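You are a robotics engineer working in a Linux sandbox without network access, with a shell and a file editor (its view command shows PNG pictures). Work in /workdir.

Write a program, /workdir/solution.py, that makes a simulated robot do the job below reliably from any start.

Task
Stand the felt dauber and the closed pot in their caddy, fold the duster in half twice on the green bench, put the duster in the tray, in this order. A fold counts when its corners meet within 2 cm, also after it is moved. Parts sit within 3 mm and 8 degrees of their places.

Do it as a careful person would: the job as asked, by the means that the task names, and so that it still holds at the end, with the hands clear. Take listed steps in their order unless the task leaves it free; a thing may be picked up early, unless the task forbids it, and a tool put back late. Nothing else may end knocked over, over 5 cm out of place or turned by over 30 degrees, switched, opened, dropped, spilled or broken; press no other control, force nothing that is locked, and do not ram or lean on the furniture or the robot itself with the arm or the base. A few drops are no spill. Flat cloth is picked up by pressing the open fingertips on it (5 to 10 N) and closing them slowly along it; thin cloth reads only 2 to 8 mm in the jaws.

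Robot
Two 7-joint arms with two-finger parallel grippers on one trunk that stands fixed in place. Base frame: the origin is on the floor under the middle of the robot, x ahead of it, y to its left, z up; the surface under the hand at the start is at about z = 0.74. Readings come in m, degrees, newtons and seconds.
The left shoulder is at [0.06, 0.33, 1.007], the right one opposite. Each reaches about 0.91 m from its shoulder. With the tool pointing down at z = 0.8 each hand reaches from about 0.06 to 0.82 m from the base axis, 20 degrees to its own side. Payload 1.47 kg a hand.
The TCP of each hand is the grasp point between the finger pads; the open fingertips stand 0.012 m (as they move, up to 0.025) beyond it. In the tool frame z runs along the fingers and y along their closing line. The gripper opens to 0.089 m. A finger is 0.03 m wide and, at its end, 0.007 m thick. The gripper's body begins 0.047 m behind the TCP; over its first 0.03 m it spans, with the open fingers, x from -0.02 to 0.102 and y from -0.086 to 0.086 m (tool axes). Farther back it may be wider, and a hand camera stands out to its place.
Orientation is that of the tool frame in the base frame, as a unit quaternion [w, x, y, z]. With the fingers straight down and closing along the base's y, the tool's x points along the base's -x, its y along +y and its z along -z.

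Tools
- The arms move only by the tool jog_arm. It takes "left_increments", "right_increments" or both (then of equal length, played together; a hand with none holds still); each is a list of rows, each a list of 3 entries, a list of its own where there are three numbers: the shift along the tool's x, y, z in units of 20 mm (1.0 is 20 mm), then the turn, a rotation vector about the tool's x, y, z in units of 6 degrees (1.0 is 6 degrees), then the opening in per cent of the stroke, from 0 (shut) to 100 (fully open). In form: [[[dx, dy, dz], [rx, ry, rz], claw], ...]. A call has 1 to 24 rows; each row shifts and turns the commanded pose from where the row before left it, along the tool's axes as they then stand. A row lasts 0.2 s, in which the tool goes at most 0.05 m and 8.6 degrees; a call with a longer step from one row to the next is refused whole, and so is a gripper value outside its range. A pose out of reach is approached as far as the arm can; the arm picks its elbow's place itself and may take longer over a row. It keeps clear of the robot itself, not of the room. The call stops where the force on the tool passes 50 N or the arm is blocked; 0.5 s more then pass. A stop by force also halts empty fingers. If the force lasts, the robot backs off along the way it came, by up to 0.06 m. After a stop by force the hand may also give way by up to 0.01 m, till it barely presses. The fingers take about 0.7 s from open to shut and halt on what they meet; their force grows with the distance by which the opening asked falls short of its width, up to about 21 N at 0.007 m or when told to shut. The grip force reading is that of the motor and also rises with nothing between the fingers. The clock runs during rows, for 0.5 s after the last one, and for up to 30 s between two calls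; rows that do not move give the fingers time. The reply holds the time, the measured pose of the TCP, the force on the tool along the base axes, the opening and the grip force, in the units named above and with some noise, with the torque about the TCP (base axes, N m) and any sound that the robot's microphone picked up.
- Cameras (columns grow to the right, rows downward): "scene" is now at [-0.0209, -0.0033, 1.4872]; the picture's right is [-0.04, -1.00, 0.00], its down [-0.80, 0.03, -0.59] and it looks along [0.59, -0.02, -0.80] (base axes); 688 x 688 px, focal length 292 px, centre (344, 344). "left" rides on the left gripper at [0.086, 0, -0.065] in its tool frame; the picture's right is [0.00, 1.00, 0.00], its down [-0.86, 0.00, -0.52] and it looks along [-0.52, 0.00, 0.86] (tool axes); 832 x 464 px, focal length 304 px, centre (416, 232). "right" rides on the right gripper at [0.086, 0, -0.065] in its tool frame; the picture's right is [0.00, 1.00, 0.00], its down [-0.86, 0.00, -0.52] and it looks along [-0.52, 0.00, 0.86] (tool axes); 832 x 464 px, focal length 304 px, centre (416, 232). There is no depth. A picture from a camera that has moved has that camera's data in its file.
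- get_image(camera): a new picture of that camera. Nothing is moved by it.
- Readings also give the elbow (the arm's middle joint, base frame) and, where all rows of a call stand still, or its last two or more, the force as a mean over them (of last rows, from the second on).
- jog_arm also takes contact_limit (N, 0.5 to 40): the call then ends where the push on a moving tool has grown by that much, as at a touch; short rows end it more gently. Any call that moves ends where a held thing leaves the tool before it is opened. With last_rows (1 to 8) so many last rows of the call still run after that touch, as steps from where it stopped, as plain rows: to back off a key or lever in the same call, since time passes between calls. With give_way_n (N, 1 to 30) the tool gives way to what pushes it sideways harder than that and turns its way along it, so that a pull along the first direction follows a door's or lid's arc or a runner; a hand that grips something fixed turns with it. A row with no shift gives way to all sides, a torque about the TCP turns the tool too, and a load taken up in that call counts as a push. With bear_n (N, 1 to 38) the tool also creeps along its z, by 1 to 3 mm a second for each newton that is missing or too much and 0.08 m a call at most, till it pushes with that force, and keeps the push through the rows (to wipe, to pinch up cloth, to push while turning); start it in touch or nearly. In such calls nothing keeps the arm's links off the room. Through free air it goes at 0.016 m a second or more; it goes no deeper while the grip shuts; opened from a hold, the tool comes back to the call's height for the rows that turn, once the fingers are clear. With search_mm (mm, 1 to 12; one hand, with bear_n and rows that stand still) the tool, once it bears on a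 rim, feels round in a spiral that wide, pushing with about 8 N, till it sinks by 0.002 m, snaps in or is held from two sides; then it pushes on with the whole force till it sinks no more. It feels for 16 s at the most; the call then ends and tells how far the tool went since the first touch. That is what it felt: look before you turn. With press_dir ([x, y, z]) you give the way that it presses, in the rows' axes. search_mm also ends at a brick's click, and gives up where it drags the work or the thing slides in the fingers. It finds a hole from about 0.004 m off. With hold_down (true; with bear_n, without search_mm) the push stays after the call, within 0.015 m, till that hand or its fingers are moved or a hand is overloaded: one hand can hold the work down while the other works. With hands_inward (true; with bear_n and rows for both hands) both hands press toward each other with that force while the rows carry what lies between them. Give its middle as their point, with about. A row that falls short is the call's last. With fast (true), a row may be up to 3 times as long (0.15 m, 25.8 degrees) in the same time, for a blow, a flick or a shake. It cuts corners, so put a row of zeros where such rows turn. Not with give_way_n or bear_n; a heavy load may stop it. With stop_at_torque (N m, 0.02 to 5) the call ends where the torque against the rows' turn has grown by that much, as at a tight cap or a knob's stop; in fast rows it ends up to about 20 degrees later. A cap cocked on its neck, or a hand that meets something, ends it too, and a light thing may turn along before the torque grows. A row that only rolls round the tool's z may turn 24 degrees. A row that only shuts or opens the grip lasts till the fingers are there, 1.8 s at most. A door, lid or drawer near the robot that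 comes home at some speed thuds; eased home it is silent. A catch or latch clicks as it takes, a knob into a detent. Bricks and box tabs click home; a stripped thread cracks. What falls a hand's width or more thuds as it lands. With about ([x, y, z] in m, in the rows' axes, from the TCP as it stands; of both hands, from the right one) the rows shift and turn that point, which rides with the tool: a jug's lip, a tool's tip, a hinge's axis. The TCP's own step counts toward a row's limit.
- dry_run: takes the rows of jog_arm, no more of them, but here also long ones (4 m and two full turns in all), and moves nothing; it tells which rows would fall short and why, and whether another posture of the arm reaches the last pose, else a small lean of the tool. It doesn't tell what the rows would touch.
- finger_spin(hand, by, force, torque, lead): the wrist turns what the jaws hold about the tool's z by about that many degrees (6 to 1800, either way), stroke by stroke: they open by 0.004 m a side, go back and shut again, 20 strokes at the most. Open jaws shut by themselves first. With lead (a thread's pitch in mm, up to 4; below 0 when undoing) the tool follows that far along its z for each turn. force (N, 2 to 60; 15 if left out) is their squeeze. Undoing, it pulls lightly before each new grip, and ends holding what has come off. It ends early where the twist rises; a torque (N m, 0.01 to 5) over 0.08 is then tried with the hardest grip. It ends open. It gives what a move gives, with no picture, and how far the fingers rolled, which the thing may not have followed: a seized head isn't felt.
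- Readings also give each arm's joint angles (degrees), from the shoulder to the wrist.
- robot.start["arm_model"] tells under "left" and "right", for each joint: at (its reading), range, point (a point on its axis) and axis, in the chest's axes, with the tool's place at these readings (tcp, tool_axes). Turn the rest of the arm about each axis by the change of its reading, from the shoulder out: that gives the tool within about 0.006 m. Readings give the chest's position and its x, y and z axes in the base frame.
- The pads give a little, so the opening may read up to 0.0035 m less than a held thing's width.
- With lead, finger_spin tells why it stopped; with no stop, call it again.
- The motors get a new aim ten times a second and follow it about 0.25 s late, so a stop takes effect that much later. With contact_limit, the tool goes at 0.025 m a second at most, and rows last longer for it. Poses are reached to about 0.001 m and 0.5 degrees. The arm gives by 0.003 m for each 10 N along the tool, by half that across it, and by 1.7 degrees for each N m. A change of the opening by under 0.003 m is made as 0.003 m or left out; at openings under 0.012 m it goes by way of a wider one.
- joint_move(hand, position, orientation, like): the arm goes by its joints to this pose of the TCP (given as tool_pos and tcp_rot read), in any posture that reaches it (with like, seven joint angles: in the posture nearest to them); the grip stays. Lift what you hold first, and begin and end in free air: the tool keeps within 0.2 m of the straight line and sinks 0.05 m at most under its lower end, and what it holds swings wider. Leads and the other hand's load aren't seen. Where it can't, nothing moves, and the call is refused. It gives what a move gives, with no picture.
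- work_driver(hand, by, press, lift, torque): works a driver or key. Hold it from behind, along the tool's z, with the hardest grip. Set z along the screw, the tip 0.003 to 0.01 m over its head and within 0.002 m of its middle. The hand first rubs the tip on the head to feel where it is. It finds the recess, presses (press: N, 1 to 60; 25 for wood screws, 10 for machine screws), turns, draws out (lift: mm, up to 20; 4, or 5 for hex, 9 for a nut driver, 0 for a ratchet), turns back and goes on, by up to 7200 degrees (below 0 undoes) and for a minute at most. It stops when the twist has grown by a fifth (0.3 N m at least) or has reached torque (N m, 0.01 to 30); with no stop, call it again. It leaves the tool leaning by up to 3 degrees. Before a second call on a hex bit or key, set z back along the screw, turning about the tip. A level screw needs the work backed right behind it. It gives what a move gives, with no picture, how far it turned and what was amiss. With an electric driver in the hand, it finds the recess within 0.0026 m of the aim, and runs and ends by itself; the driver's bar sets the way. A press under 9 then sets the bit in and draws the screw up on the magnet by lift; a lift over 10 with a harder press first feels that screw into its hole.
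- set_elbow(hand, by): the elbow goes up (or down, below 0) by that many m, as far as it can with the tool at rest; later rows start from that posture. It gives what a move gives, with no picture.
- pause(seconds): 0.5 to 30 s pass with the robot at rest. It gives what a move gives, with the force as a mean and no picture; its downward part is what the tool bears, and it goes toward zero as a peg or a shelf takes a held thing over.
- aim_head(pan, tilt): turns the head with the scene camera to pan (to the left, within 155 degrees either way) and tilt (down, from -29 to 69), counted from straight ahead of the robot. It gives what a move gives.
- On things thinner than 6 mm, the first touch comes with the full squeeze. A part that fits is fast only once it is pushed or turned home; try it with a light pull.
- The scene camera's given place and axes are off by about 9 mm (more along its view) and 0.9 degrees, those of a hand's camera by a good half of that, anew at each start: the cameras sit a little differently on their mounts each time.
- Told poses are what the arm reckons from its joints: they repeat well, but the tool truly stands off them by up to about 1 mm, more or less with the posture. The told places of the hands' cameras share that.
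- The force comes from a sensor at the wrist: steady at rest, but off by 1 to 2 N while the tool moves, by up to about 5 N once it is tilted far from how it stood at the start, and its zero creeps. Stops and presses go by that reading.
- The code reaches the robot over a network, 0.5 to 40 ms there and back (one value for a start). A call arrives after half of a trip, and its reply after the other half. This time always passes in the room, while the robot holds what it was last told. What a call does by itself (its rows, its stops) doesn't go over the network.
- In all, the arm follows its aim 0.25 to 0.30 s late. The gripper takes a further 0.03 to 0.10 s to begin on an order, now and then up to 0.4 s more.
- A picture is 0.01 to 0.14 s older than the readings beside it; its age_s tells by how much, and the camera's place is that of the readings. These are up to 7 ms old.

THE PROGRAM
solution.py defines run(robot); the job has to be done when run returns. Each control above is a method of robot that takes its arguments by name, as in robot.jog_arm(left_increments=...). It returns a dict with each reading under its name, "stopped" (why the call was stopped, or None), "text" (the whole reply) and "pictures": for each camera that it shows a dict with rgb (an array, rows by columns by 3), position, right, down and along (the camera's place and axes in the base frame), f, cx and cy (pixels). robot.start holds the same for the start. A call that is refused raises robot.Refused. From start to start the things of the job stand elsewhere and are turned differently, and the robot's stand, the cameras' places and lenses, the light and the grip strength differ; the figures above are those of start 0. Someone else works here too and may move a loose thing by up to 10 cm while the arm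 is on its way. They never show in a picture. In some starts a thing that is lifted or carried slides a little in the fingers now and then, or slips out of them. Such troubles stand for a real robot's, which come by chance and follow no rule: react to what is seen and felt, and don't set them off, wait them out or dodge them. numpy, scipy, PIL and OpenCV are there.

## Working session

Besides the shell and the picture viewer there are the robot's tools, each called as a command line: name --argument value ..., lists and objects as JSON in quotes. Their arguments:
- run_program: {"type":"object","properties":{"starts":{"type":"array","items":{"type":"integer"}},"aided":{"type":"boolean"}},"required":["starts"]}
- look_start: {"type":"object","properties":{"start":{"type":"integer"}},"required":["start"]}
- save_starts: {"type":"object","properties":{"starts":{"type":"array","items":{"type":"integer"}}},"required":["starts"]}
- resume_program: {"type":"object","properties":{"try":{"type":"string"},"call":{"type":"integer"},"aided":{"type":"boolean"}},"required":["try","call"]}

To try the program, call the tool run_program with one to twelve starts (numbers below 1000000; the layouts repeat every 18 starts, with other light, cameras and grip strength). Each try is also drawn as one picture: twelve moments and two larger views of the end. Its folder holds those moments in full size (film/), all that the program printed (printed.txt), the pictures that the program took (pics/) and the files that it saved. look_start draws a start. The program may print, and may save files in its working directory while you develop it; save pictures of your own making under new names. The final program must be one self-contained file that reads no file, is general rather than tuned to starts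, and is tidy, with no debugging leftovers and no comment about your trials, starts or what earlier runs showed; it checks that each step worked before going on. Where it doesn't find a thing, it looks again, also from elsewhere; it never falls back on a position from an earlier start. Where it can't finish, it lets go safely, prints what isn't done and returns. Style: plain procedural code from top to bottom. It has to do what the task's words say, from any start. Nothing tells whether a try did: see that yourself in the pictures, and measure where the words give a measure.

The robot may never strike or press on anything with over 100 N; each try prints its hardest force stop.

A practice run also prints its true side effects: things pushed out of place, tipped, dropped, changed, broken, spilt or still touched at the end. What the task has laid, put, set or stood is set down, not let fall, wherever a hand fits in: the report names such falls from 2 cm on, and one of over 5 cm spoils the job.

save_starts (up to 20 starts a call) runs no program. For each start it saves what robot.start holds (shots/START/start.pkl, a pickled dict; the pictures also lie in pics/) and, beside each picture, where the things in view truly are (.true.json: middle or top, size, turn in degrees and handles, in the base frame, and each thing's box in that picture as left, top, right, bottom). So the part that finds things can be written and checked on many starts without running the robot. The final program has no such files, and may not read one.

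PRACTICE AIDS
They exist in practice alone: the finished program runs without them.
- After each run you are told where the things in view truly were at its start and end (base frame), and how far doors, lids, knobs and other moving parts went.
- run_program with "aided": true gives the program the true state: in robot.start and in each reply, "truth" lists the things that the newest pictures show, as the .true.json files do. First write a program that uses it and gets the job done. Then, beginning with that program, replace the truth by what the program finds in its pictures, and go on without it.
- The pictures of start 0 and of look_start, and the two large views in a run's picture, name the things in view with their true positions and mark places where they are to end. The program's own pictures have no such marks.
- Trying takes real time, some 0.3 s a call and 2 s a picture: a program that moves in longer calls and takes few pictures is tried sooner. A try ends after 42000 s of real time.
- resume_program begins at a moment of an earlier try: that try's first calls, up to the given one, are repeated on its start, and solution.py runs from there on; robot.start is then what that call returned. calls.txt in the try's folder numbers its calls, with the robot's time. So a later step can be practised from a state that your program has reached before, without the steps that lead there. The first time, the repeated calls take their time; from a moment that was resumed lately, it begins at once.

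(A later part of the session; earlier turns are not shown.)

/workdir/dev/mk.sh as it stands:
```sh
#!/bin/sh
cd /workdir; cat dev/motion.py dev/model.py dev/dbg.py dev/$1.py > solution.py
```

View /workdir/dev/v.jpg

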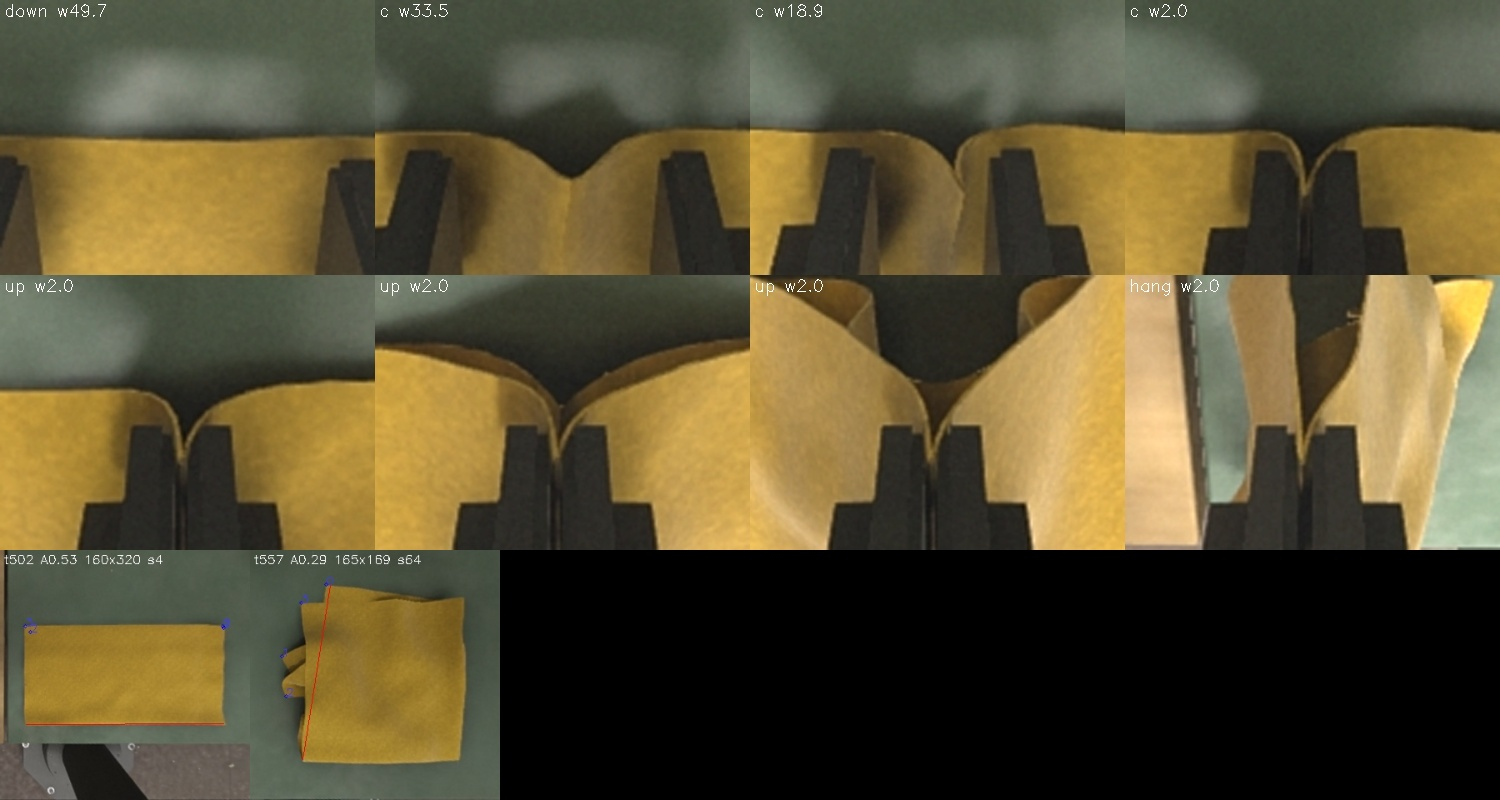

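```bash
cd /workdir/src; ls -la; wc -l *.py; cat mk.sh; cat d_cloth.py
```

```text
total 84
drwxr-xr-x  2 agent agent  4096 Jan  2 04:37 .
drwxr-xr-x 18 agent agent  4096 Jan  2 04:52 ..
-rw-r--r--  1 agent agent  8461 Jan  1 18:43 a_motion.py
-rw-r--r--  1 agent agent 11716 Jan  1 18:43 b_sight.py
-rw-r--r--  1 agent agent  5383 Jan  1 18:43 c_parts.py
-rw-r--r--  1 agent agent 25316 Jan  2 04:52 d_cloth.py
-rw-r--r--  1 agent agent  2167 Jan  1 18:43 e_main.py
-rwxr-xr-x  1 agent agent   223 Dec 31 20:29 mk.sh
-rw-r--r--  1 agent agent  6750 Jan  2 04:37 z_dev.py
  213 a_motion.py
  226 b_sight.py
  136 c_parts.py
  524 d_cloth.py
   54 e_main.py
  104 z_dev.py
 1257 total
#!/bin/sh
cd /workdir/src
if [ "$1" = final ]; then cat [a-e]_*.py > ../solution.py; else cat [a-e]_*.py z_*.py $1 > ../solution.py; fi
python3 -m pyflakes ../solution.py 2>/dev/null || python3 -m py_compile ../solution.py


# ---------------------------------------------------------------- seeing the duster

EDGE = 0.31   # the duster's side
BLUR = 0.004  # by how much cloth looks wider than it is


def area(outline):
    return np.sum(outline[:, 0] * np.roll(outline[:, 1], -1) - outline[:, 1] * np.roll(outline[:, 0], -1)) / 2


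def cover(outline):
    return area(outline) / EDGE ** 2


def mark_out():
    """Finds the middle of the free patch of bench between its left edge and the rigid things."""
    near, left = S['corner']
    right = others()[:, 1].max() + 0.005
    S['patch'] = np.array([max(near + 0.025, 0.32) + EDGE / 2, min((left + right) / 2, right + 0.19, left - 0.165)])


def trace_duster(view, centre, z):
    """The duster's outline at height z, as points 1 mm apart that run anticlockwise, or None."""
    colour, grid = chart(view, view['colour'], centre, 0.35, z, 0.001)
    (near, left), x, y = S['corner'], grid[..., 0], grid[..., 1]
    green = (x > near + 0.01) & (y < left - 0.01) & (y > others()[:, 1].max() + 0.01)
    yellow = np.where(green, colour[..., 0] - colour[..., 1] > 0.42, colour[..., 1] < -0.33) & (y < left + 0.06)
    yellow = cv2.morphologyEx(yellow.astype(np.uint8), cv2.MORPH_OPEN, np.ones((3, 3), np.uint8))
    contours = [c for c in cv2.findContours(yellow, cv2.RETR_EXTERNAL, cv2.CHAIN_APPROX_NONE)[0] if cv2.contourArea(c) > 5000]
    if not contours:
        return None
    columns, rows = max(contours, key=cv2.contourArea)[:, 0].T
    points = gaussian_filter1d(grid[rows, columns, :2], 1.5, axis=0, mode='wrap')
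    run = np.r_[0, np.cumsum(length(np.diff(points, axis=0)))]
    points = np.stack([np.interp(np.arange(0, run[-1], 0.001), run, axis) for axis in points.T], 1)
    return points if area(points) > 0 else points[::-1]


def see_duster(centre, z=1.12):
    """Looks for the duster, first round centre, till all of it is in view. Its outline, or None."""
    spots = [S['patch'], AT['tray'][:2], AT['caddy'][:2]]
    for _ in range(5):
        hand = 'left' if centre[1] > S['patch'][1] - 0.15 else 'right'
        park(OTHER[hand])
        hover(hand, centre + [0, 0.4 * (z - 0.895)], z, 180 * SIDE[hand] + 90, 100)
        view = S['view'] = look(hand)
        outline = trace_duster(view, centre, BENCH + (0.01 if length(centre - AT['tray'][:2]) < 0.05 else 0.002))
        if outline is None:
            centre, spots, z = spots[0], spots[1:] + spots[:1], 1.12
            continue
        rows = project(view, np.c_[outline, np.full(len(outline), BENCH)])[:, 1]
        if 3 < rows.min() and rows.max() < 320:
            break
        centre, z = (outline.min(0) + outline.max(0)) / 2 + [0, 0.03 if rows.min() <= 3 else -0.03], 1.12
    return outline


def vertices(outline):
    """The outline's sharp points: their numbers, the angles there and the directions that halve them."""
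    ahead, behind = (bearing((np.roll(outline, k, 0) - outline).T) for k in (-25, 25))
    angle = (behind - ahead) % 360
    sharp = np.flatnonzero((angle == minimum_filter1d(angle, 41, mode='wrap')) & (angle < 150))
    return [(i, angle[i], heading(ahead[i] + angle[i] / 2)) for i in sharp]


def cramped(spot):
    return length(others()[:, :2] - spot).min() < 0.035


def by_hand(a, b):
    """Two spots in the order left hand, right hand."""
    return (a, b) if heading(60) @ (a - b) > 0 else (b, a)


def nearer_hand(spot):
    return min(SIDE, key=lambda hand: length(spot - shoulder(hand)[:2]))


def strain(hand, spot, line=None):
    """By how many degrees the hand has to lean to reach a spot on the bench."""
    return length(leaned(hand, pose_of(hand, spot, BENCH + TIP, 0, (0, 0)), line)[4:6])


def best_edge(outline, inward=None):
    """The two vertices, in anticlockwise order, that look most like the ends of one of the duster's edges, or None.

    If a direction is given, the duster has to lie on that side of the edge.
    """
    choices = [(12, None)]
    points = [v for v in vertices(outline) if not cramped(outline[v[0]] + 0.03 * v[2])]
    for a in points:
        for b in points:
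            ends, chord = outline[[a[0], b[0]]], outline[b[0]] - outline[a[0]]
            if 0.17 < length(chord) < EDGE + 0.05 and (inward is None or left_of(unit(chord)) @ inward > 0.8):
                between = np.roll(outline, -a[0], 0)[:(b[0] - a[0]) % len(outline)]
                bulge = abs((between - ends[0]) @ left_of(unit(chord))).max()
                flaw = abs(length(chord) - EDGE) / 0.03 + (abs(a[1] - 92) + abs(b[1] - 92)) / 30 + bulge / 0.02
                flaw += sum(map(strain, SIDE, by_hand(*ends))) / 8 - 0.7 * left_of(unit(chord)) @ S['hem']
                flaw += 1.5 * sum(length(ends - tried).max() < 0.04 for tried in S['in vain'])
                choices.append((flaw, (a, b)))
    return min(choices, key=lambda choice: choice[0])[1]


def sides_of(outline):
    """The middles of the four sides of a duster that lies as a rectangle, anticlockwise, and how far its outline strays from them."""
    box = cv2.boxPoints(cv2.minAreaRect((outline * 1000).astype(np.float32))).astype(float) / 1000
    box = box if area(box) > 0 else box[::-1]
    middles, stray = [], 0
    for a, b in zip(box, np.roll(box, -1, 0)):
        along, inward = (outline - (a + b) / 2) @ unit(b - a), (outline - a) @ left_of(unit(b - a))
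        side = (abs(along) < length(b - a) / 2 - 0.02) & (inward < np.ptp(inward) / 2)
        middles.append((a + b) / 2 + np.median(inward[side]) * left_of(unit(b - a)))
        stray = max(stray, np.ptp(inward[side]))
    return np.array(middles), stray


def side_facing(outline, way):
    """The middle of the side that faces this way, and the direction from there into the duster."""
    middles = sides_of(outline)[0]
    side = np.argmax(middles @ way)
    return middles[side], unit(middles[side - 2] - middles[side])


def lies_as(outline, long, short, slack):
    """True if the outline is a rectangle of about these measures."""
    middles, stray = sides_of(outline)
    measures = np.sort(length(middles[:2] - middles[2:])) - BLUR
    return stray < 2 * slack and (abs(measures - [short, long]) < slack).all()


def is_square(outline):
    """True if the duster lies folded twice, even if its layers have shifted."""
    return outline is not None and lies_as(outline, EDGE / 2 + 0.012, EDGE / 2, 0.018)


def closed_corner(outline):
    """The corner where the two creases meet, and the direction in which it points."""
    outward = -unit(side_facing(outline, S['crease'])[1] + side_facing(outline, -left_of(S['crease']))[1])
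    middle = sides_of(outline)[0].mean(0)
    return middle + outward * ((outline - middle) @ outward).max(), outward


def layer_edges(light):
    """Where a map shows fine lines that are dark toward its first rows, as the edges of layers are."""
    rows, columns = np.mgrid[-12:13, -12:13]
    strongest = 0
    for c, s in heading(np.arange(-75, 76, 10)).T:
        across, along = rows * c + columns * s, columns * c - rows * s
        fine, broad = (across * np.exp(-(across / blur) ** 2 / 2 - (along / 6) ** 2 / 2) / blur ** 3 for blur in (1.2, 4))
        strongest = np.maximum(strongest, cv2.filter2D(light, -1, (fine - broad) / (fine - broad)[across > 0].clip(0).sum()))
    return (strongest > 0.03).astype(np.float32)


def stagger(outline):
    """Looks closely at the open corner of the folded duster. The way from the top layer's corner to the outermost one.

    The top layer ends as far out as a wedge can be pushed from the duster's middle without meeting an edge.
    """
    closed, inward = closed_corner(outline)
    corner = 2 * sides_of(outline)[0].mean(0) - closed
    hand = nearer_hand(corner)
    park(OTHER[hand])
    hover(hand, corner - 0.015 * inward, 0.83, nearest(bearing(inward), 180 * SIDE[hand]), 100, 10 * inward)
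    view = look(hand)
    depth, aside = np.mgrid[-0.025:0.065:0.0005, -0.05:0.05:0.0005]
    spots = corner + depth[..., None] * inward + aside[..., None] * left_of(inward)
    pixels = project(view, np.dstack([spots, np.full(depth.shape, BENCH + (0.011 if from_tray(outline) < 0.15 else 0.006))]))
    edges = layer_edges(cv2.remap(view['colour'][..., 2].astype(np.float32), pixels.astype(np.float32), None, cv2.INTER_LINEAR))
    rows, columns = np.mgrid[0:61, -50:51]
    met = cv2.filter2D(edges, -1, (abs(columns) <= 0.65 * rows).astype(np.float32), anchor=(50, 0), borderType=cv2.BORDER_CONSTANT)
    regions = cv2.connectedComponents((met < 12).astype(np.uint8))[1]
    top = spots[regions == regions[-1, 100]][0] - 0.003 * inward
    tips = outline[np.argmin(outline @ heading(bearing(inward) + np.array([-30, 0, 30])), 0)]
    return max(tips - top, key=length)


def corners_meet(outline):
    """True if the duster lies folded twice with its corners together. A top half that is too long shows in its measures."""
    return is_square(outline) and lies_as(outline, EDGE / 2 + 0.006, EDGE / 2, 0.012) and length(stagger(outline)) < 0.017


def from_tray(outline):
    """How far the duster reaches from the tray's middle toward any of its walls."""
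    return abs((outline - AT['tray'][:2]) @ heading(AT['tray'][3] + np.array([0, 90]))).max()


# ---------------------------------------------------------------- touching the duster

def has_cloth(hand):
    return 0.0008 <= width(hand) < 0.03


def share(gap):
    return gap / STROKE * 100


def tips_at(hand, spot, height, lean=(0, 0), yaw=None, grip=None):
    """The pose that has the shut fingertips at this height over a spot."""
    pose = pose_of(hand, spot, BENCH + height + TIP, yaw, lean, grip)
    pose[:3] = np.r_[spot, BENCH + height] - TIP * frame(leaned(hand, pose))[:, 2]
    return leaned(hand, pose)


def level_lean(hand, spot, along):
    """The lean that reaches a spot and keeps fingers level that are apart along a direction; none, if that takes too much."""
    lean = leaned(hand, pose_of(hand, spot, 0.86, 0, (0, 0)), left_of(along))[4:6]
    return lean if length(lean) < 22 else np.zeros(2)


def straddle(hand, spot, along, gap):
    """Brings the fingers over a spot, level with each other and a gap apart along a direction."""
    park(OTHER[hand])
    yaw = nearest(bearing(along) + 90, 180 * SIDE[hand], 180)
    return hover(hand, spot, 0.85, yaw, share(gap), level_lean(hand, spot, along))


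def touch(hands):
    """Lowers the fingertips till they touch. Gives the loads that were felt just before."""
    travel({hand: [pose_of(hand, z=BENCH + 0.055)] for hand in hands}, rest=2)
    idle = [load(hand) for hand in hands]
    for hand in hands:
        move(hand, z=BENCH + 0.008, step=0.005, contact_limit=3)
    return idle


def pinch(hands, force=8):
    """Presses the open fingertips on the cloth and closes them along it, again where they stay empty. True if each hand has it."""
    start = {hand: pose_of(hand, z=BENCH + 0.055) for hand in hands}
    for _ in range(2):
        travel({hand: [pose_of(hand, z=BENCH + 0.055), start[hand]] for hand in hands})
        touch(hands)
        play({hand: [pose_of(hand, grip=AIM[hand][6] * part) for part in np.r_[1, 1, 1, np.linspace(1, 0, 8), 0, 0]] for hand in hands}, bear_n=force)
        hands = [hand for hand in hands if not has_cloth(hand)]
        if not hands:
            return True
        force = 10
    return False


def brush(hand, pinned, way):
    """Pins the cloth with one finger and strokes it with the other, which opens what is folded back on top."""
    if straddle(hand, pinned + 0.003 * way, way, 0.006):
        touch([hand])
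        play({hand: [AIM[hand]] * 4}, bear_n=8)
        start = AIM[hand].copy()
        for gaps in (np.linspace(0.006, 0.084, 14), (0.084, 0.084)):
            if play({hand: [pose_of(hand, start[:2] + (gap / 2 - 0.003) * way, grip=share(gap)) for gap in gaps]}, bear_n=8):
                break
    rise(hand, 0.86)


def release(hands, opening=30):
    """Opens the fingers where they are and lifts them clear."""
    travel({hand: [pose_of(hand, grip=opening)] for hand in hands}, rest=1)
    for hand in hands:
        rise(hand, 0.86)


def drape(hand, end, way):
    """Lowers cloth that hangs from one hand along a slope, so that it trails behind the hand, and lets go."""
    steps = ((-0.2, AIM[hand][2]), (-0.12, min(AIM[hand][2], 0.92)), (0, BENCH + 0.035))
    for _ in range(2):
        if travel({hand: [leaned(hand, pose_of(hand, end + s * way, z, lean=(0, 0))) for s, z in steps]}, 0.025) or not has_cloth(hand):
            break
    release([hand])
    S['hem'] = np.zeros(2)


def abandon():
    """After a grip is lost: lays down on the patch what a hand still holds."""
    keeper = next((hand for hand in SIDE if has_cloth(hand) and AIM[hand][2] > 0.8), None)
    release([hand for hand in SIDE if hand != keeper])
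    if keeper:
        park(OTHER[keeper])
        drape(keeper, S['patch'] - [0.11, 0], heading(180))


def pair_turn():
    return nearest(bearing(AIM['left'] - AIM['right']), 60)


def hover_pair(a, b, opening):
    """Brings the hands over two spots, with their fingers closing across the line between them. True if they got there."""
    a, b = by_hand(a, b)
    turn = nearest(bearing(a - b), 60)
    leans = [level_lean(hand, spot, heading(turn + 90)) for hand, spot in zip(SIDE, (a, b))]
    return (hover('left', a, 0.85, turn + 180, opening, leans[0]) and hover('right', b - [0, 0.15], 0.85, turn - 180, opening)
            and hover('right', b, 0.85, AIM['right'][3], lean=leans[1]))


def carry_pair(steps, span=None, step=0.025, lean=(0, 0), **options):
    """Moves both hands as one through steps of (middle, z, turn, opening); a z of None keeps the height. True if they got through."""
    span, now = span or length((AIM['left'] - AIM['right'])[:2]), pair_turn()
    return travel({hand: [leaned(hand, pose_of(hand, middle + side * span / 2 * heading(turn), z, AIM[hand][3] + turn - now, lean, grip))
                          for middle, z, turn, grip in steps] for hand, side in SIDE.items()}, step, **options)


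def lift_pair(first, spot, z):
    """Lifts the cloth to the first height, then on to z over a spot, with the hands side by side."""
    middle, turn = (AIM['left'] + AIM['right'])[:2] / 2, pair_turn()
    steps = [(middle + t * (spot - middle), first + (z - first) * min(1.5 * t, 1), turn + t * (90 - turn), 0) for t in np.linspace(0, 1, 7)]
    return carry_pair(steps + steps[-1:] * 3) and all(map(has_cloth, SIDE))


def stretch():
    """Draws the hands apart till the cloth between them is taut. The span to go on with, or None if a hand has lost it."""
    travel({hand: [pose_of(hand, (AIM[hand][0], S['patch'][1] + side * 0.2))] for hand, side in SIDE.items()}, 0.005, contact_limit=2.5)
    return length((pos('left') - pos('right'))[:2]) - 0.007 if all(map(has_cloth, SIDE)) else None


# ---------------------------------------------------------------- spreading the duster

def shake_out(outline):
    """Lifts the duster by a single layer, so that it falls open, and lays it on the patch."""
    points = sorted(vertices(outline), key=lambda v: v[1])
    spots = [outline[i] + (0.03 if angle < 70 else 0.055) * halving for i, angle, halving in points]
    spots = sorted([spot for spot in spots if not cramped(spot)] or [outline.mean(0)],
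                   key=lambda spot: sum(length(spot - tried).min() < 0.03 for tried in S['in vain']))[:3]
    for spot in spots:
        S['in vain'].append(np.array([spot]))
        hand = nearer_hand(spot)
        if straddle(hand, spot, left_of(unit(spot - shoulder(hand)[:2])), 0.04) and pinch([hand], 6) and (width(hand) < 0.005 or spot is spots[-1]):
            rise(hand, 1.15)
            return drape(hand, S['patch'] - [0.11, 0], heading(180))
        release([hand])


def spread(outline, a, b, top_only, over):
    """Takes the duster by two vertices, stretches it in the air and draws it down on the patch, turned over if that is asked.

    The edge that was held lands pointing forward, with a pleat behind it.
    """
    inward = left_of(unit(outline[b[0]] - outline[a[0]]))
    deep, opening, force = (0.013, 45, 6) if top_only else (0.005, 55, 8) if cover(outline) < 0.5 else (0.026, 45, 8)
    if not (hover_pair(*[outline[i] + 0.029 * halving + deep * inward for i, _, halving in (a, b)], opening) and pinch(SIDE, force)):
        return release(SIDE)
    way = heading(0 if (inward @ left_of(heading(pair_turn())) > 0) != over else 180)
    end = np.array([0.615 if way[0] > 0 else np.clip(S['corner'][0] + 0.15, 0.44, 0.48), S['patch'][1]])
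    span = lift_pair(0.82, end - 0.26 * way, 1.06) and stretch()
    slope, landing = ([(end + s * way, z, 90, 0) for s, z in steps] for steps in (
        ((-0.27, 1.04), (-0.24, 0.99), (-0.12, 0.895)), ((-0.01, 0.815), (0.008, 0.81), (0, 0.774))))
    if not (span and carry_pair(slope, span) and carry_pair(landing, span, 0.018, 25 * way)):
        return abandon()
    for _ in range(2):
        if carry_pair([(end + s * way, z, 90, 25) for s, z in ((0, 0.775), (0, 0.775), (0, 0.775), (-0.025, 0.825))], span, 0.02, 25 * way):
            break
    release(SIDE, 25)
    S['hem'] = way


def tug(outline, way):
    """Slides the duster by the very edge that faces this way, which draws out pleats, and a hem under the opposite edge."""
    middle, inward = side_facing(outline, way)
    along, depth = (outline - middle) @ left_of(inward), (outline - middle) @ inward
    spots = [middle + aside * left_of(inward) + (0.005 + depth[(abs(along - aside) < 0.012) & (depth < 0.1)].max(initial=-0.02)) * inward
             for aside in (-0.1, 0.1)]
    middle = np.mean(spots, 0)
    end = np.array([np.clip(middle[0] + 0.13 * way[0], max(S['corner'][0] + 0.015, 0.3), 0.76), S['patch'][1]])
    if (end - middle) @ way > 0.02 and hover_pair(*spots, 0):
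        touch(SIDE)
        carry_pair([(middle, None, pair_turn(), 0)] * 2 + [(end, None, 90, 0)], step=0.018, bear_n=3)
        release(SIDE, 0)


# ---------------------------------------------------------------- folding the duster

def fold_sheet(outline):
    """Lifts the flat duster along a middle line, so that the halves hang together, and lays it down as a strip."""
    middles = sides_of(outline)[0]
    lines = [by_hand(a + 0.018 * unit(b - a), b + 0.018 * unit(a - b)) for a, b in zip(middles[:2], middles[2:])]
    line = min(lines, key=lambda ends: sum(map(strain, SIDE, ends)) - 6 * abs(unit(ends[0] - ends[1])[0]))
    if not (hover_pair(*line, 50) and pinch(SIDE)):
        return release(SIDE)
    way = heading(180)
    end = S['patch'] + 0.14 * way
    span = lift_pair(0.925, end - 0.28 * way, 0.925) and stretch()
    slope = ((-0.27, 0.905), (-0.17, 0.88), (-0.12, 0.85), (-0.06, 0.8), (-0.02, 0.775), (0, 0.772))
    if not (span and carry_pair([(end + s * way, z, 90, 0) for s, z in slope], span, 0.02)):
        return abandon()
    for _ in range(2):
        if carry_pair([(end + s * way, z, 90, 20) for s, z in ((0, 0.772), (0, 0.776), (0.04, 0.782), (0.04, 0.86))], step=0.02):
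            break
    S['hem'] = np.zeros(2)


def back_to_back(steps, turn, span, step):
    """Moves hands that are close together, and lean apart, through steps of (middle, height, opening). True if they got through."""
    return travel({hand: [tips_at(hand, middle + side * span / 2 * heading(turn), height, -side * 8 * heading(turn), turn + 90 + 90 * side, grip)
                          for middle, height, grip in steps] for hand, side in SIDE.items()}, step)


def fold_strip(outline):
    """Lifts the strip along its short middle line, so that the halves hang together, and lays it down as a square."""
    middles = sides_of(outline)[0]
    near, far = sorted(middles[np.argmin(length(middles[:2] - middles[2:]))::2], key=lambda middle: middle[0])
    turn, span = bearing(far - near), length(far - near) - 0.04
    way = S['crease'] = heading(turn - 90)
    middle, end = (near + far) / 2, np.array([max(near[0], 0.33) + 0.08, S['patch'][1] - 0.1])
    if not (hover('left', far - 0.1 * way, 0.87, turn + 180, 55) and hover('right', near + 0.15 * way, 0.87, turn, 55)
            and back_to_back([(middle, 0.06, 55)], turn, span, 0.035) and pinch(SIDE)):
        return release(SIDE)
    slope = [(end + s * way, height, 0) for s, height in ((-0.24, 0.16), (-0.235, 0.148), (-0.16, 0.12), (-0.06, 0.04), (-0.02, 0.012), (0, 0.007))]
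    if not (back_to_back([(middle, 0.04, 0), (middle, 0.165, 0)] + slope, turn, span, 0.02) and all(map(has_cloth, SIDE))):
        return abandon()
    for _ in range(2):
        if back_to_back([(end, 0.007, 16)] * 3 + [(end, 0.1, 16)], turn, span, 0.02):
            break
    move('right', AIM['right'][:2] + 0.2 * way, 0.98)


def ears(outline):
    """The corners of the open duster that are turned in: where each belongs and the direction in which it should point."""
    middles = sides_of(outline)[0]
    corners = middles + np.roll(middles, 1, 0) - middles.mean(0)
    ways = [unit(corner - middles.mean(0)) for corner in corners]
    return [(corner, way) for corner, way in zip(corners, ways) if ((outline - corner) @ way).max() < -0.012]


def is_flat(outline):
    return cover(outline) > 0.975 and lies_as(outline, EDGE, EDGE, 0.011) and not ears(outline)


def lay_flat(outline):
    """Works on the duster till it lies flat and open. Its outline, or None.

    A corner that stays tucked under is brought to the top by turning the duster over, and is brushed out there.
    """
    S['hem'], S['in vain'], tugs, fails, stuck = np.zeros(2), [], 0, 0, 0
    for _ in range(70):
        if outline is None or is_flat(outline):
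            return outline
        before, edge = outline, best_edge(outline)
        nearly = not tugs and cover(outline) > 0.9
        stuck += nearly
        if tugs and cover(outline) > (0.74 if tugs == 3 else 0.84):
            tug(outline, S['hem'] if tugs % 2 else -S['hem'])
            outline, tugs = see_duster(S['patch']), tugs - 1
        elif nearly and stuck % 4 == 3:
            for corner, way in ears(outline):
                brush(nearer_hand(corner), corner - 0.095 * way, way)
            outline = see_duster(S['patch'])
        elif edge and fails < 3 and from_tray(outline) > 0.14:
            spread(outline, *edge, top_only=fails > 0 and cover(outline) < 0.6, over=nearly and stuck % 4 == 2)
            outline, tugs = see_duster(S['patch']), 3 * S['hem'].any()
            if outline is not None:
                fails = fails + 1 if cover(outline) < min(cover(before) + 0.1, 0.74) else 0
                if length(outline.mean(0) - before.mean(0)) < 0.02:
                    S['in vain'].append(before[[edge[0][0], edge[1][0]]])
        else:
            shake_out(outline)
            outline, tugs, fails = see_duster(S['patch']), 0, 0
    return None


def fold_duster():
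    """Spreads the duster and folds it twice, starting over where a step has gone wrong. Its outline when folded, or None."""
    outline = see_duster(S['patch'])
    for _ in range(8):
        outline = lay_flat(outline)
        if outline is None:
            break
        fold_sheet(outline)
        outline = see_duster(S['patch'])
        for _ in range(2):
            if outline is not None and lies_as(outline, EDGE, EDGE / 2, 0.008):
                fold_strip(outline)
                outline = see_duster(S['patch'] + [-0.06, -0.04], 0.97)
                if corners_meet(outline):
                    return outline
    return None


# ---------------------------------------------------------------- the duster into the tray

def way_in():
    return heading(nearest(AT['tray'][3], -90, 90))


def in_tray(inward):
    return AT['tray'][:2] + inward * way_in()


def lift_in(outline):
    """Takes the folded duster by its last crease, lets it hang, and lays it down from one of the tray's walls toward the other."""
    edge, inward = side_facing(outline, S['crease'])
    spot = edge + 0.016 * inward
    if not (straddle('right', spot, inward, 0.036) and pinch(['right'], 4)):
        return release(['right'])
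    yaw = AIM['right'][3] + nearest(bearing(way_in()) - bearing(-inward), 0)
    up = [tips_at('right', spot + s * inward, height) for s, height in ((0.03, 0.05), (0.09, 0.13), (0.1, 0.23))]
    over, *down = [tips_at('right', in_tray(s), height, yaw=yaw)
                   for s, height in ((-0.15, 0.23), (-0.15, 0.165), (-0.1, 0.155), (-0.045, 0.13), (0, 0.09), (0.035, 0.05), (0.058, 0.02), (0.064, 0.012))]
    if travel({'right': up + [over]}, 0.02, rest=3) and travel({'right': down}, 0.015):
        S['crease'] = way_in()
    elif has_cloth('right'):
        return abandon()
    release(['right'], 20)


def see_both(centre):
    """Looks at the duster and finds the tray anew. The duster's outline, or None."""
    outline = see_duster(centre, 0.97)
    tray = find(S['view'], 'tray', AT['tray'], 0.05)
    if tray is None:
        survey(['tray'])
    else:
        AT['tray'] = tray
    return outline


def lay_in_tray(outline):
    """Lays the folded duster into the tray, again if it lands badly. True if it is seen to lie there with its corners together."""
    for _ in range(5):
        lift_in(outline)
        outline = see_both(AT['tray'][:2])
        if not is_square(outline):
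            break
        if from_tray(outline) < 0.1 and corners_meet(outline):
            return True
    return False
```

```bash
cd /workdir/src; cat a_motion.py e_main.py z_dev.py
```

```text
"""Stands the dauber and the closed pot in their caddy, folds the duster twice and lays it in the tray.

A pose is [x, y, z, yaw, lean x, lean y, opening]: the TCP in metres, the turn of the hand about the upright
and the lean of its fingertips in degrees, and the opening in per cent.
"""
import cv2
import numpy as np
from scipy.ndimage import gaussian_filter1d, minimum_filter1d
from scipy.optimize import least_squares
from scipy.spatial.transform import Rotation as Rot

BENCH = 0.74     # height of the bench
TIP = 0.025      # from the TCP to the tips of the shut fingers
STROKE = 0.0888  # full opening of the fingers
SIDE = {'left': 1, 'right': -1}
OTHER = {'left': 'right', 'right': 'left'}
S = {}    # the robot, its last reply and what has been measured
AIM = {}  # the commanded pose of each hand
AT = {}   # where each rigid thing was last seen


def heading(degrees):
    return np.array([np.cos(np.radians(degrees)), np.sin(np.radians(degrees))])


def bearing(vector):
    return np.degrees(np.arctan2(vector[1], vector[0]))


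def length(vector):
    return np.linalg.norm(vector, axis=-1)


def unit(vector):
    return vector / max(length(vector), 1e-9)


def left_of(vector):
    return np.array([-vector[1], vector[0]])


def nearest(angle, wanted, period=360):
    return wanted + (angle - wanted + period / 2) % period - period / 2


# ---------------------------------------------------------------- moving

def pos(hand):
    return np.array(S['reply'][hand + '_tool_pos'], float)


def width(hand):
    return S['reply'][hand + '_grip_width']


def load(hand):
    """The force and the torque on the tool."""
    return np.array([S['reply'][hand + '_force'], S['reply'][hand + '_torque']])


def frame(pose):
    """The tool's axes in a pose."""
    lean = Rot.from_rotvec(np.radians([pose[5], -pose[4], 0]))
    return (lean * Rot.from_euler('z', pose[3], degrees=True)).as_matrix() @ np.diag([-1., 1, -1])


def measured(hand):
    """The pose that the readings tell."""
    w, x, y, z = S['reply'][hand + '_tcp_rot']
    axes = Rot.from_quat([x, y, z, w]).as_matrix()
    lean = np.degrees(np.arccos(np.clip(-axes[2, 2], -1, 1))) * unit(axes[:2, 2])
    upright = Rot.from_rotvec(np.radians([-lean[1], lean[0], 0])).as_matrix() @ axes
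    return np.r_[pos(hand), nearest(bearing(-upright[:, 0]), AIM[hand][3]), lean, AIM[hand][6]]


def pose_of(hand, xy=None, z=None, yaw=None, lean=None, grip=None):
    """The hand's commanded pose with some entries changed."""
    pose = AIM[hand].copy()
    for value, entry in ((xy, slice(0, 2)), (z, 2), (yaw, 3), (lean, slice(4, 6)), (grip, 6)):
        if value is not None:
            pose[entry] = value
    return pose


def shoulder(hand):
    return S['chest'] + S['model'][hand]['point'][0]


def wrist_ray(hand, pose):
    return pose[:3] - 0.247 * frame(pose)[:, 2] - shoulder(hand)


def in_reach(hand, pose):
    return 0.235 < length(wrist_ray(hand, pose)) < 0.705


def leaned(hand, pose, line=None):
    """The pose with as much added lean as brings it within reach; if a line is given, along that line only."""
    pose, away = pose.copy(), unit((pose[:3] - shoulder(hand))[:2])
    if line is not None:
        away = line * np.sign(line @ away)
    while not in_reach(hand, pose) and length(pose[4:6]) < 45:
        pose[4:6] += away * np.sign(length(wrist_ray(hand, pose)) - 0.5)
    return pose


def forward(hand, joints):
    """Elbow, TCP and tool axes at these joint angles."""
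    model = S['model'][hand]
    turns = Rot.from_rotvec(np.array(model['axis']) * np.radians(joints - model['at'])[:, None]).as_matrix()
    axes, shift, points = np.eye(3), S['chest'], []
    for turn, point in zip(turns, np.array(model['point'])):
        points.append(axes @ point + shift)
        shift = shift + axes @ (point - turn @ point)
        axes = axes @ turn
    return points[3], axes @ model['tcp'] + shift, axes @ np.array(model['tool_axes']).T


def posture(hand, pose):
    """Joint angles that reach the pose with the elbow swung outward, or None."""
    side, wanted, ray = SIDE[hand], frame(pose), unit(wrist_ray(hand, pose))
    outward = unit(side * np.cross([0, 0, 1], ray))
    normal = heading(-30) @ [outward, side * np.cross(ray, outward)]

    def miss(joints):
        elbow, tcp, axes = forward(hand, joints)
        return np.r_[tcp - pose[:3], 0.3 * Rot.from_matrix(wanted.T @ axes).as_rotvec(), 0.05 * (elbow - shoulder(hand)) @ normal]

    limits = np.array(S['model'][hand]['range']) + [6, -6]
    limits[1, 0] = 0
    guess = [-side * bearing(ray) - 60, 40, 70, 120, -35, 55, side * (pose[3] - bearing(ray)) - 155]
    solved = least_squares(miss, np.clip(guess, limits[:, 0] + 1, limits[:, 1] - 1), bounds=limits.T, x_scale=50, max_nfev=60)
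    return solved.x if length(solved.fun[:6]) < 0.001 else None


def swing(hand, pose):
    """Moves by the joints into a roomy posture. True if that was possible."""
    joints = posture(hand, pose)
    if joints is None:
        return False
    x, y, z, w = Rot.from_matrix(frame(pose)).as_quat()
    try:
        S['reply'] = S['robot'].joint_move(hand=hand, position=pose[:3].tolist(), orientation=[w, x, y, z], like=joints.tolist())
    except S['robot'].Refused:
        return False
    AIM[hand] = np.r_[pose[:6], AIM[hand][6]]
    if S['reply']['stopped']:
        AIM[hand] = measured(hand)
    return not S['reply']['stopped']


def play(paths, **options):
    """Runs equally long lists of poses, one row each. True if they were run to the end."""
    for first in range(0, len(next(iter(paths.values()))), 24):
        rows = {hand + '_increments': [] for hand in paths}
        for hand, poses in paths.items():
            for pose in poses[first:first + 24]:
                back = frame(AIM[hand]).T
                shift = back @ (pose[:3] - AIM[hand][:3]) / 0.02
                turn = np.degrees(Rot.from_matrix(back @ frame(pose)).as_rotvec()) / 6
                rows[hand + '_increments'].append([shift.tolist(), turn.tolist(), float(np.clip(pose[6], 0, 100))])
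                AIM[hand] = pose
        S['reply'] = S['robot'].jog_arm(**rows, **options)
        cut = S['reply']['stopped'] or 'out of reach' in S['reply']['text']
        for hand in paths:
            if cut or 'bear_n' in options or length(pos(hand) - AIM[hand][:3]) > 0.015:
                AIM[hand] = measured(hand)
        if cut:
            return False
    return True


def travel(ways, step=0.035, rest=0, **options):
    """Takes one hand, or both in step, through their lists of poses."""
    paths = {hand: [AIM[hand]] for hand in ways}
    for goals in zip(*ways.values()):
        changes = [goal - paths[hand][-1] for hand, goal in zip(ways, goals)]
        count = max(max(length(d[:3]) / step, (abs(d[3]) + length(d[4:6])) / 8, 1) for d in changes)
        for hand, goal in zip(ways, goals):
            paths[hand] += list(np.linspace(paths[hand][-1], goal, int(np.ceil(count - 1e-6)) + 1)[1:])
    return play({hand: path[1:] + [path[-1]] * rest for hand, path in paths.items()}, **options)


def move(hand, xy=None, z=None, yaw=None, lean=None, grip=None, **options):
    return travel({hand: [pose_of(hand, xy, z, yaw, lean, grip)]}, **options)


def rise(hand, z):
    """Lifts a hand that is lower than z. A stop that letting go has caused is passed over."""
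    for _ in range(2):
        if AIM[hand][2] < z - 0.005:
            travel({hand: [leaned(hand, pose_of(hand, z=z))]})


def hover(hand, xy, z, yaw, grip=None, lean=(0, 0)):
    """Takes an empty hand over everything on the bench to a pose. True if it got there."""
    goal = leaned(hand, pose_of(hand, xy, z, yaw, lean, grip))
    far = length(goal[:2] - AIM[hand][:2]) > 0.2 or abs(yaw - AIM[hand][3]) > 40
    level = max(z, 0.98 if far else 0.85)
    rise(hand, level)
    above = leaned(hand, pose_of(hand, xy, level, yaw, lean, grip))
    if far:
        swing(hand, above)
    return travel({hand: [above, goal]}) or travel({hand: [above, goal]})


def park(hand):
    """Takes a hand out of the other one's way, sideways at first where the two are close."""
    spot, gap = np.array([0.42, SIDE[hand] * 0.56]), (AIM[hand] - AIM[OTHER[hand]])[:2]
    if length(AIM[hand][:2] - spot) > 0.02:
        if length(gap) < 0.26:
            travel({hand: [leaned(hand, pose_of(hand, AIM[OTHER[hand]][:2] + 0.28 * unit(gap), max(AIM[hand][2], 0.88)))]})
        hover(hand, spot, 1.06, 270 if hand == 'left' else -150, 100)


# ---------------------------------------------------------------- the job

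def begin(robot):
    S.update(robot=robot, reply=robot.start, model=robot.start['arm_model'], chest=np.array(robot.start['chest position']))
    AT.clear()
    for hand, side in SIDE.items():
        picture = robot.start['pictures'][hand]['rgb']
        S[hand + ' mount'], S[hand + ' green'] = find_mount(picture), bench_colour(picture)
        yaw = bearing(pos(hand) - shoulder(hand)) + side * (robot.start[hand + '_joint angles'][6] + 170)
        AIM[hand] = np.array([0, 0, 0, yaw, 0, 0, 100.])
        AIM[hand] = measured(hand)


def do_job():
    """Does the steps in their order. Gives what is not done, or None."""
    hover('left', (0.42, 0.42), 1.08, 270)
    S['corner'] = find_bench(look('left'))
    if not survey(['caddy', 'dauber', 'pot', 'lid', 'tray']):
        return 'nothing is put away, since the caddy, the tray or one of the parts was not found'
    for name in ('dauber', 'pot', 'lid'):
        if not stow(name):
            return f'the {name} is not in its place, and the steps after that are left'
    for _ in range(4):
        survey(['tray'])
        mark_out()
        outline = fold_duster()
        if outline is None:
            return 'the duster is not folded and not in the tray'
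        if lay_in_tray(outline):
            return next((f'the {name} has left its place' for name in ('dauber', 'lid') if not stow(name)), None)
    return 'the duster does not lie folded in the tray'


def set_down(hand):
    """Lowers what the hand still holds till it bears, and lets go."""
    AIM[hand] = measured(hand)
    if 0.0008 < width(hand) < 0.06 and S['reply'][hand + '_grip_force'] > 3:
        move(hand, z=BENCH + TIP + 0.005, grip=0, step=0.005, contact_limit=4)
    release([hand], 100)


def run(robot):
    begin(robot)
    try:
        left_over = do_job()
    except robot.Refused as refusal:
        left_over = f'the job was broken off, since the robot refused a move ({refusal})'
        for hand in SIDE:
            set_down(hand)
    for hand in SIDE:
        park(hand)
    print(f'Not done: {left_over}.' if left_over else 'Done.')


# ================= development hooks
import functools, builtins, traceback, time
LOG = open('log.txt', 'w')
def log(*a): builtins.print('t%.0f' % S['reply']['time'] if 'reply' in S else '', *a, file=LOG, flush=True)
TN = {'dauber': 'felt dauber', 'lying dauber': 'felt dauber', 'pot': 'turned pot', 'lid': 'turned lid'}
TRUE = {}
def _upd(r):
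    t = r.get('truth')
    if isinstance(t, dict): t = t.get('things', t)
    for x in t or []: TRUE[x['name']] = x
def mm(v): return '(' + ' '.join('%.0f' % (1000 * x) for x in v) + ')'
def tpos(name):
    t = TRUE.get(TN.get(name, name))
    return None if t is None else np.array((t.get('centre') or t['top'])[:2])
def tstate(name):
    t = TRUE.get(TN.get(name, name))
    return '' if t is None or 'foot_top_z' not in t else '%s foot %.1f tilt %s' % (mm(t['centre'][:2]), t['foot_top_z'][0] * 1000, t['tilt'])
def gaps():
    t = TRUE.get('duster')
    if t is None: return ''
    C = np.array(t['own_corners']); d = lambda i, j: np.linalg.norm(C[i] - C[j]) * 1000
    g = sorted([d(0, 1), d(2, 3), d(0, 3), d(1, 2), d(0, 2), d(1, 3)])
    return 'gap %s top %.0f ' % ('%.0f' % g[-1] if g[-1] < 100 else '%.0f,%.0f' % tuple(g[:2]), t['top_z'] * 1000 - 740) + ''.join(mm(c - [0, 0, 0.74]) for c in C)
class Spy:
    def __init__(self, r): self.r = r; self.start = r.start; self.Refused = r.Refused; _upd(r.start)
    def __getattr__(self, k):
        f = getattr(self.r, k)
        def g(**kw):
            try: r = f(**kw)
            except self.Refused as e: log('  REFUSED', k, str(e)[:150]); raise
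            _upd(r)
            if kw.get('bear_n') == 10 and len(kw.get('left_increments') or kw['right_increments']) == 10: S['wlog'] = min(r['left_grip_width'], r['right_grip_width'])
            if k == 'get_image': S['pic'] = r['pictures'][kw['camera']]
            if r.get('stopped') and 'as much as was asked' not in r['stopped']: log('  STOP', k, r['stopped'][:160])
            if 'out of reach' in r.get('text', ''): log('  SHORT', [l[-90:] for l in r['text'].split('\n') if 'out of reach' in l][:1], {h: AIM[h].round(2).tolist() for h in SIDE if h + '_increments' in kw})
            if 'search_mm' in kw: log('  SEARCH from', [mm(pos(h)) for h in SIDE if h + '_increments' in kw])
            return r
        return g
def hook(name, after):
    if name not in globals(): return
    f = globals()[name]
    @functools.wraps(f)
    def g(*a, **k):
        r = f(*a, **k)
        try: after(r, *a, **k)
        except Exception: log('hook', name, traceback.format_exc()[-300:])
        return r
    globals()[name] = g
def _find(r, view, name, *a, **k):
    t = tpos(name)
    log(' find', name, None if r is None else '%s %.0f sc%.2f err%s' % (mm(r[:2]), r[3], match(view, name, r), mm(r[:2] - t) if t is not None else ''), tstate(name) if r is None or (t is not None and length(r[:2] - t) > 0.004) else '')
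hook('find', _find)
hook('swing', lambda r, h, p: r or log('  NOSWING', h, p.round(2).tolist()))
for _n in ('pick', 'carry', 'insert', 'seated'):
    hook(_n, lambda r, h, name, *a, _n=_n: log(_n, h, name, r, mm(pos(h)), 'w%.1f' % (width(h) * 1000), 'F', np.round(S['reply'][h + '_force']).tolist(), tstate(name)))
hook('stow', lambda r, name: log('STOW', name, r))
hook('find_bench', lambda r, v: log('bench', mm(r), mm(np.array(TRUE['green bench']['top'][:2]) + [-0.34, 0.64]) if 'green bench' in TRUE else ''))
import pickle
DBG = []; DATA = []
def tile(im, tag):
    cv2.putText(im, str(tag), (4, 16), 0, 0.5, (255, 255, 255), 1)
    DBG.append(im)
    r = DBG + [np.zeros_like(im)] * (-len(DBG) % 6)
    cv2.imwrite('dbg.jpg', np.vstack([np.hstack(r[k:k + 6]) for k in range(0, len(r), 6)]))
def _trace(r, view, centre, z):
    if r is None: return log(' trace None')
    c = (r.min(0) + r.max(0)) / 2; half = 0.2 if np.ptp(r, axis=0).max() > 0.22 else 0.125; cell = half / 150
    im = np.ascontiguousarray(chart(view, S['pic']['rgb'], c, half, z, cell)[0][:300, :300][::-1, ::-1, ::-1])
    px = lambda p: tuple(int(round(v)) for v in (299 - (p[:2] - c + half) / cell)[::-1])
    t = TRUE.get('duster')
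    for k, q in enumerate(np.array(t['own_corners']) if t else []):
        cv2.circle(im, px(q), 2, (255, 0, 0), 1); cv2.putText(im, str(k), px(q), 0, 0.45, (255, 60, 60), 1)
    S.setdefault('in vain', []); S.setdefault('hem', np.zeros(2)); e = best_edge(r)
    if e: cv2.line(im, px(r[e[0][0]]), px(r[e[1][0]]), (0, 0, 255), 1)
    m, stray = sides_of(r)
    txt = 'A%.2f %.0fx%.0f s%.0f' % (area(r) / EDGE ** 2, *(1000 * np.sort(length(m[:2] - m[2:]))), 1000 * stray)
    tile(im, 't%.0f ' % S['reply']['time'] + txt); log('T', txt, gaps() if area(r) < 0.06 and stray < 0.04 else '')
    DATA.append(dict(view={k: view[k] for k in ('at', 'axes')}, rgb=S['pic']['rgb'], outline=r, truth=t, time=S['reply']['time'], green={h: S[h + ' green'] for h in SIDE}, AT=dict(AT), corner=S['corner'], AIM=dict(AIM), S={k: v for k, v in S.items() if k not in ('robot', 'reply', 'pic', 'view')}))
    pickle.dump(DATA, open('data.pkl', 'wb'))
hook('trace_duster', _trace)
def state(): return ' | '.join('%s w%.1f' % (mm(pos(h)), width(h) * 1000) for h in SIDE)
hook('pinch_edge', lambda r, h, *a: log(' pinch_edge', bool(r), 'd%.0f w%.1f>%.1f' % (1000 * a[2], 1000 * S.get('wlog', 0), 1000 * width(h)), gaps().split(' top')[0]))
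hook('pinch', lambda r, hands, *a: log(' pinch', r, [round(1000 * width(h), 1) for h in hands]))
for _n in ('lift_pair', 'hover_pair', 'straddle', 'abandon', 'drape'):
    hook(_n, lambda r, *a, _n=_n, **k: r or log(' ' + _n, r, state()))
def mark(tag): log('   ', tag, gaps().split('top')[-1])
hook('stretch', lambda r: log('  span', r and round(r * 1000), [round(width(h) * 1000, 1) for h in SIDE]))
for _n in ('spread', 'tug', 'shake_out', 'fold_sheet', 'fold_strip', 'comb', 'centre_up', 'lift_in', 'lay_in_tray', 'do_job'):
    hook(_n, lambda r, *a, _n=_n, **k: log(_n.upper(), '' if r is None else r, gaps().split(' top')[0] if _n in ('comb',) else k.get('over') and 'OVER' or ''))
CL = []
def _stag(r, o):
    log('STAG %.0f' % (1000 * length(r)), mm([-r @ -left_of(S['crease']), -r @ S['crease']]), gaps().split(' top')[0])
    hand = 'left' if AIM['left'][2] < AIM['right'][2] else 'right'
    CL.append(dict(hand=hand, view=S['lastview'], rgb=S['pic']['rgb'], outline=o, truth=TRUE.get('duster'), crease=S['crease'], green={h: S[h + ' green'] for h in SIDE}, AT=dict(AT), old=r, time=S['reply']['time']))
    pickle.dump(CL, open('close.pkl', 'wb'))
hook('stagger', _stag)
hook('look', lambda r, h: S.update(lastview={k: r[k] for k in ('at', 'axes')}))
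hook('mark_out', lambda r: log('patch', mm(S['patch']), mm(S['corner'])))
_run = run
def run(robot):
    try: _run(Spy(robot))
    except Exception: log(traceback.format_exc()); raise
```

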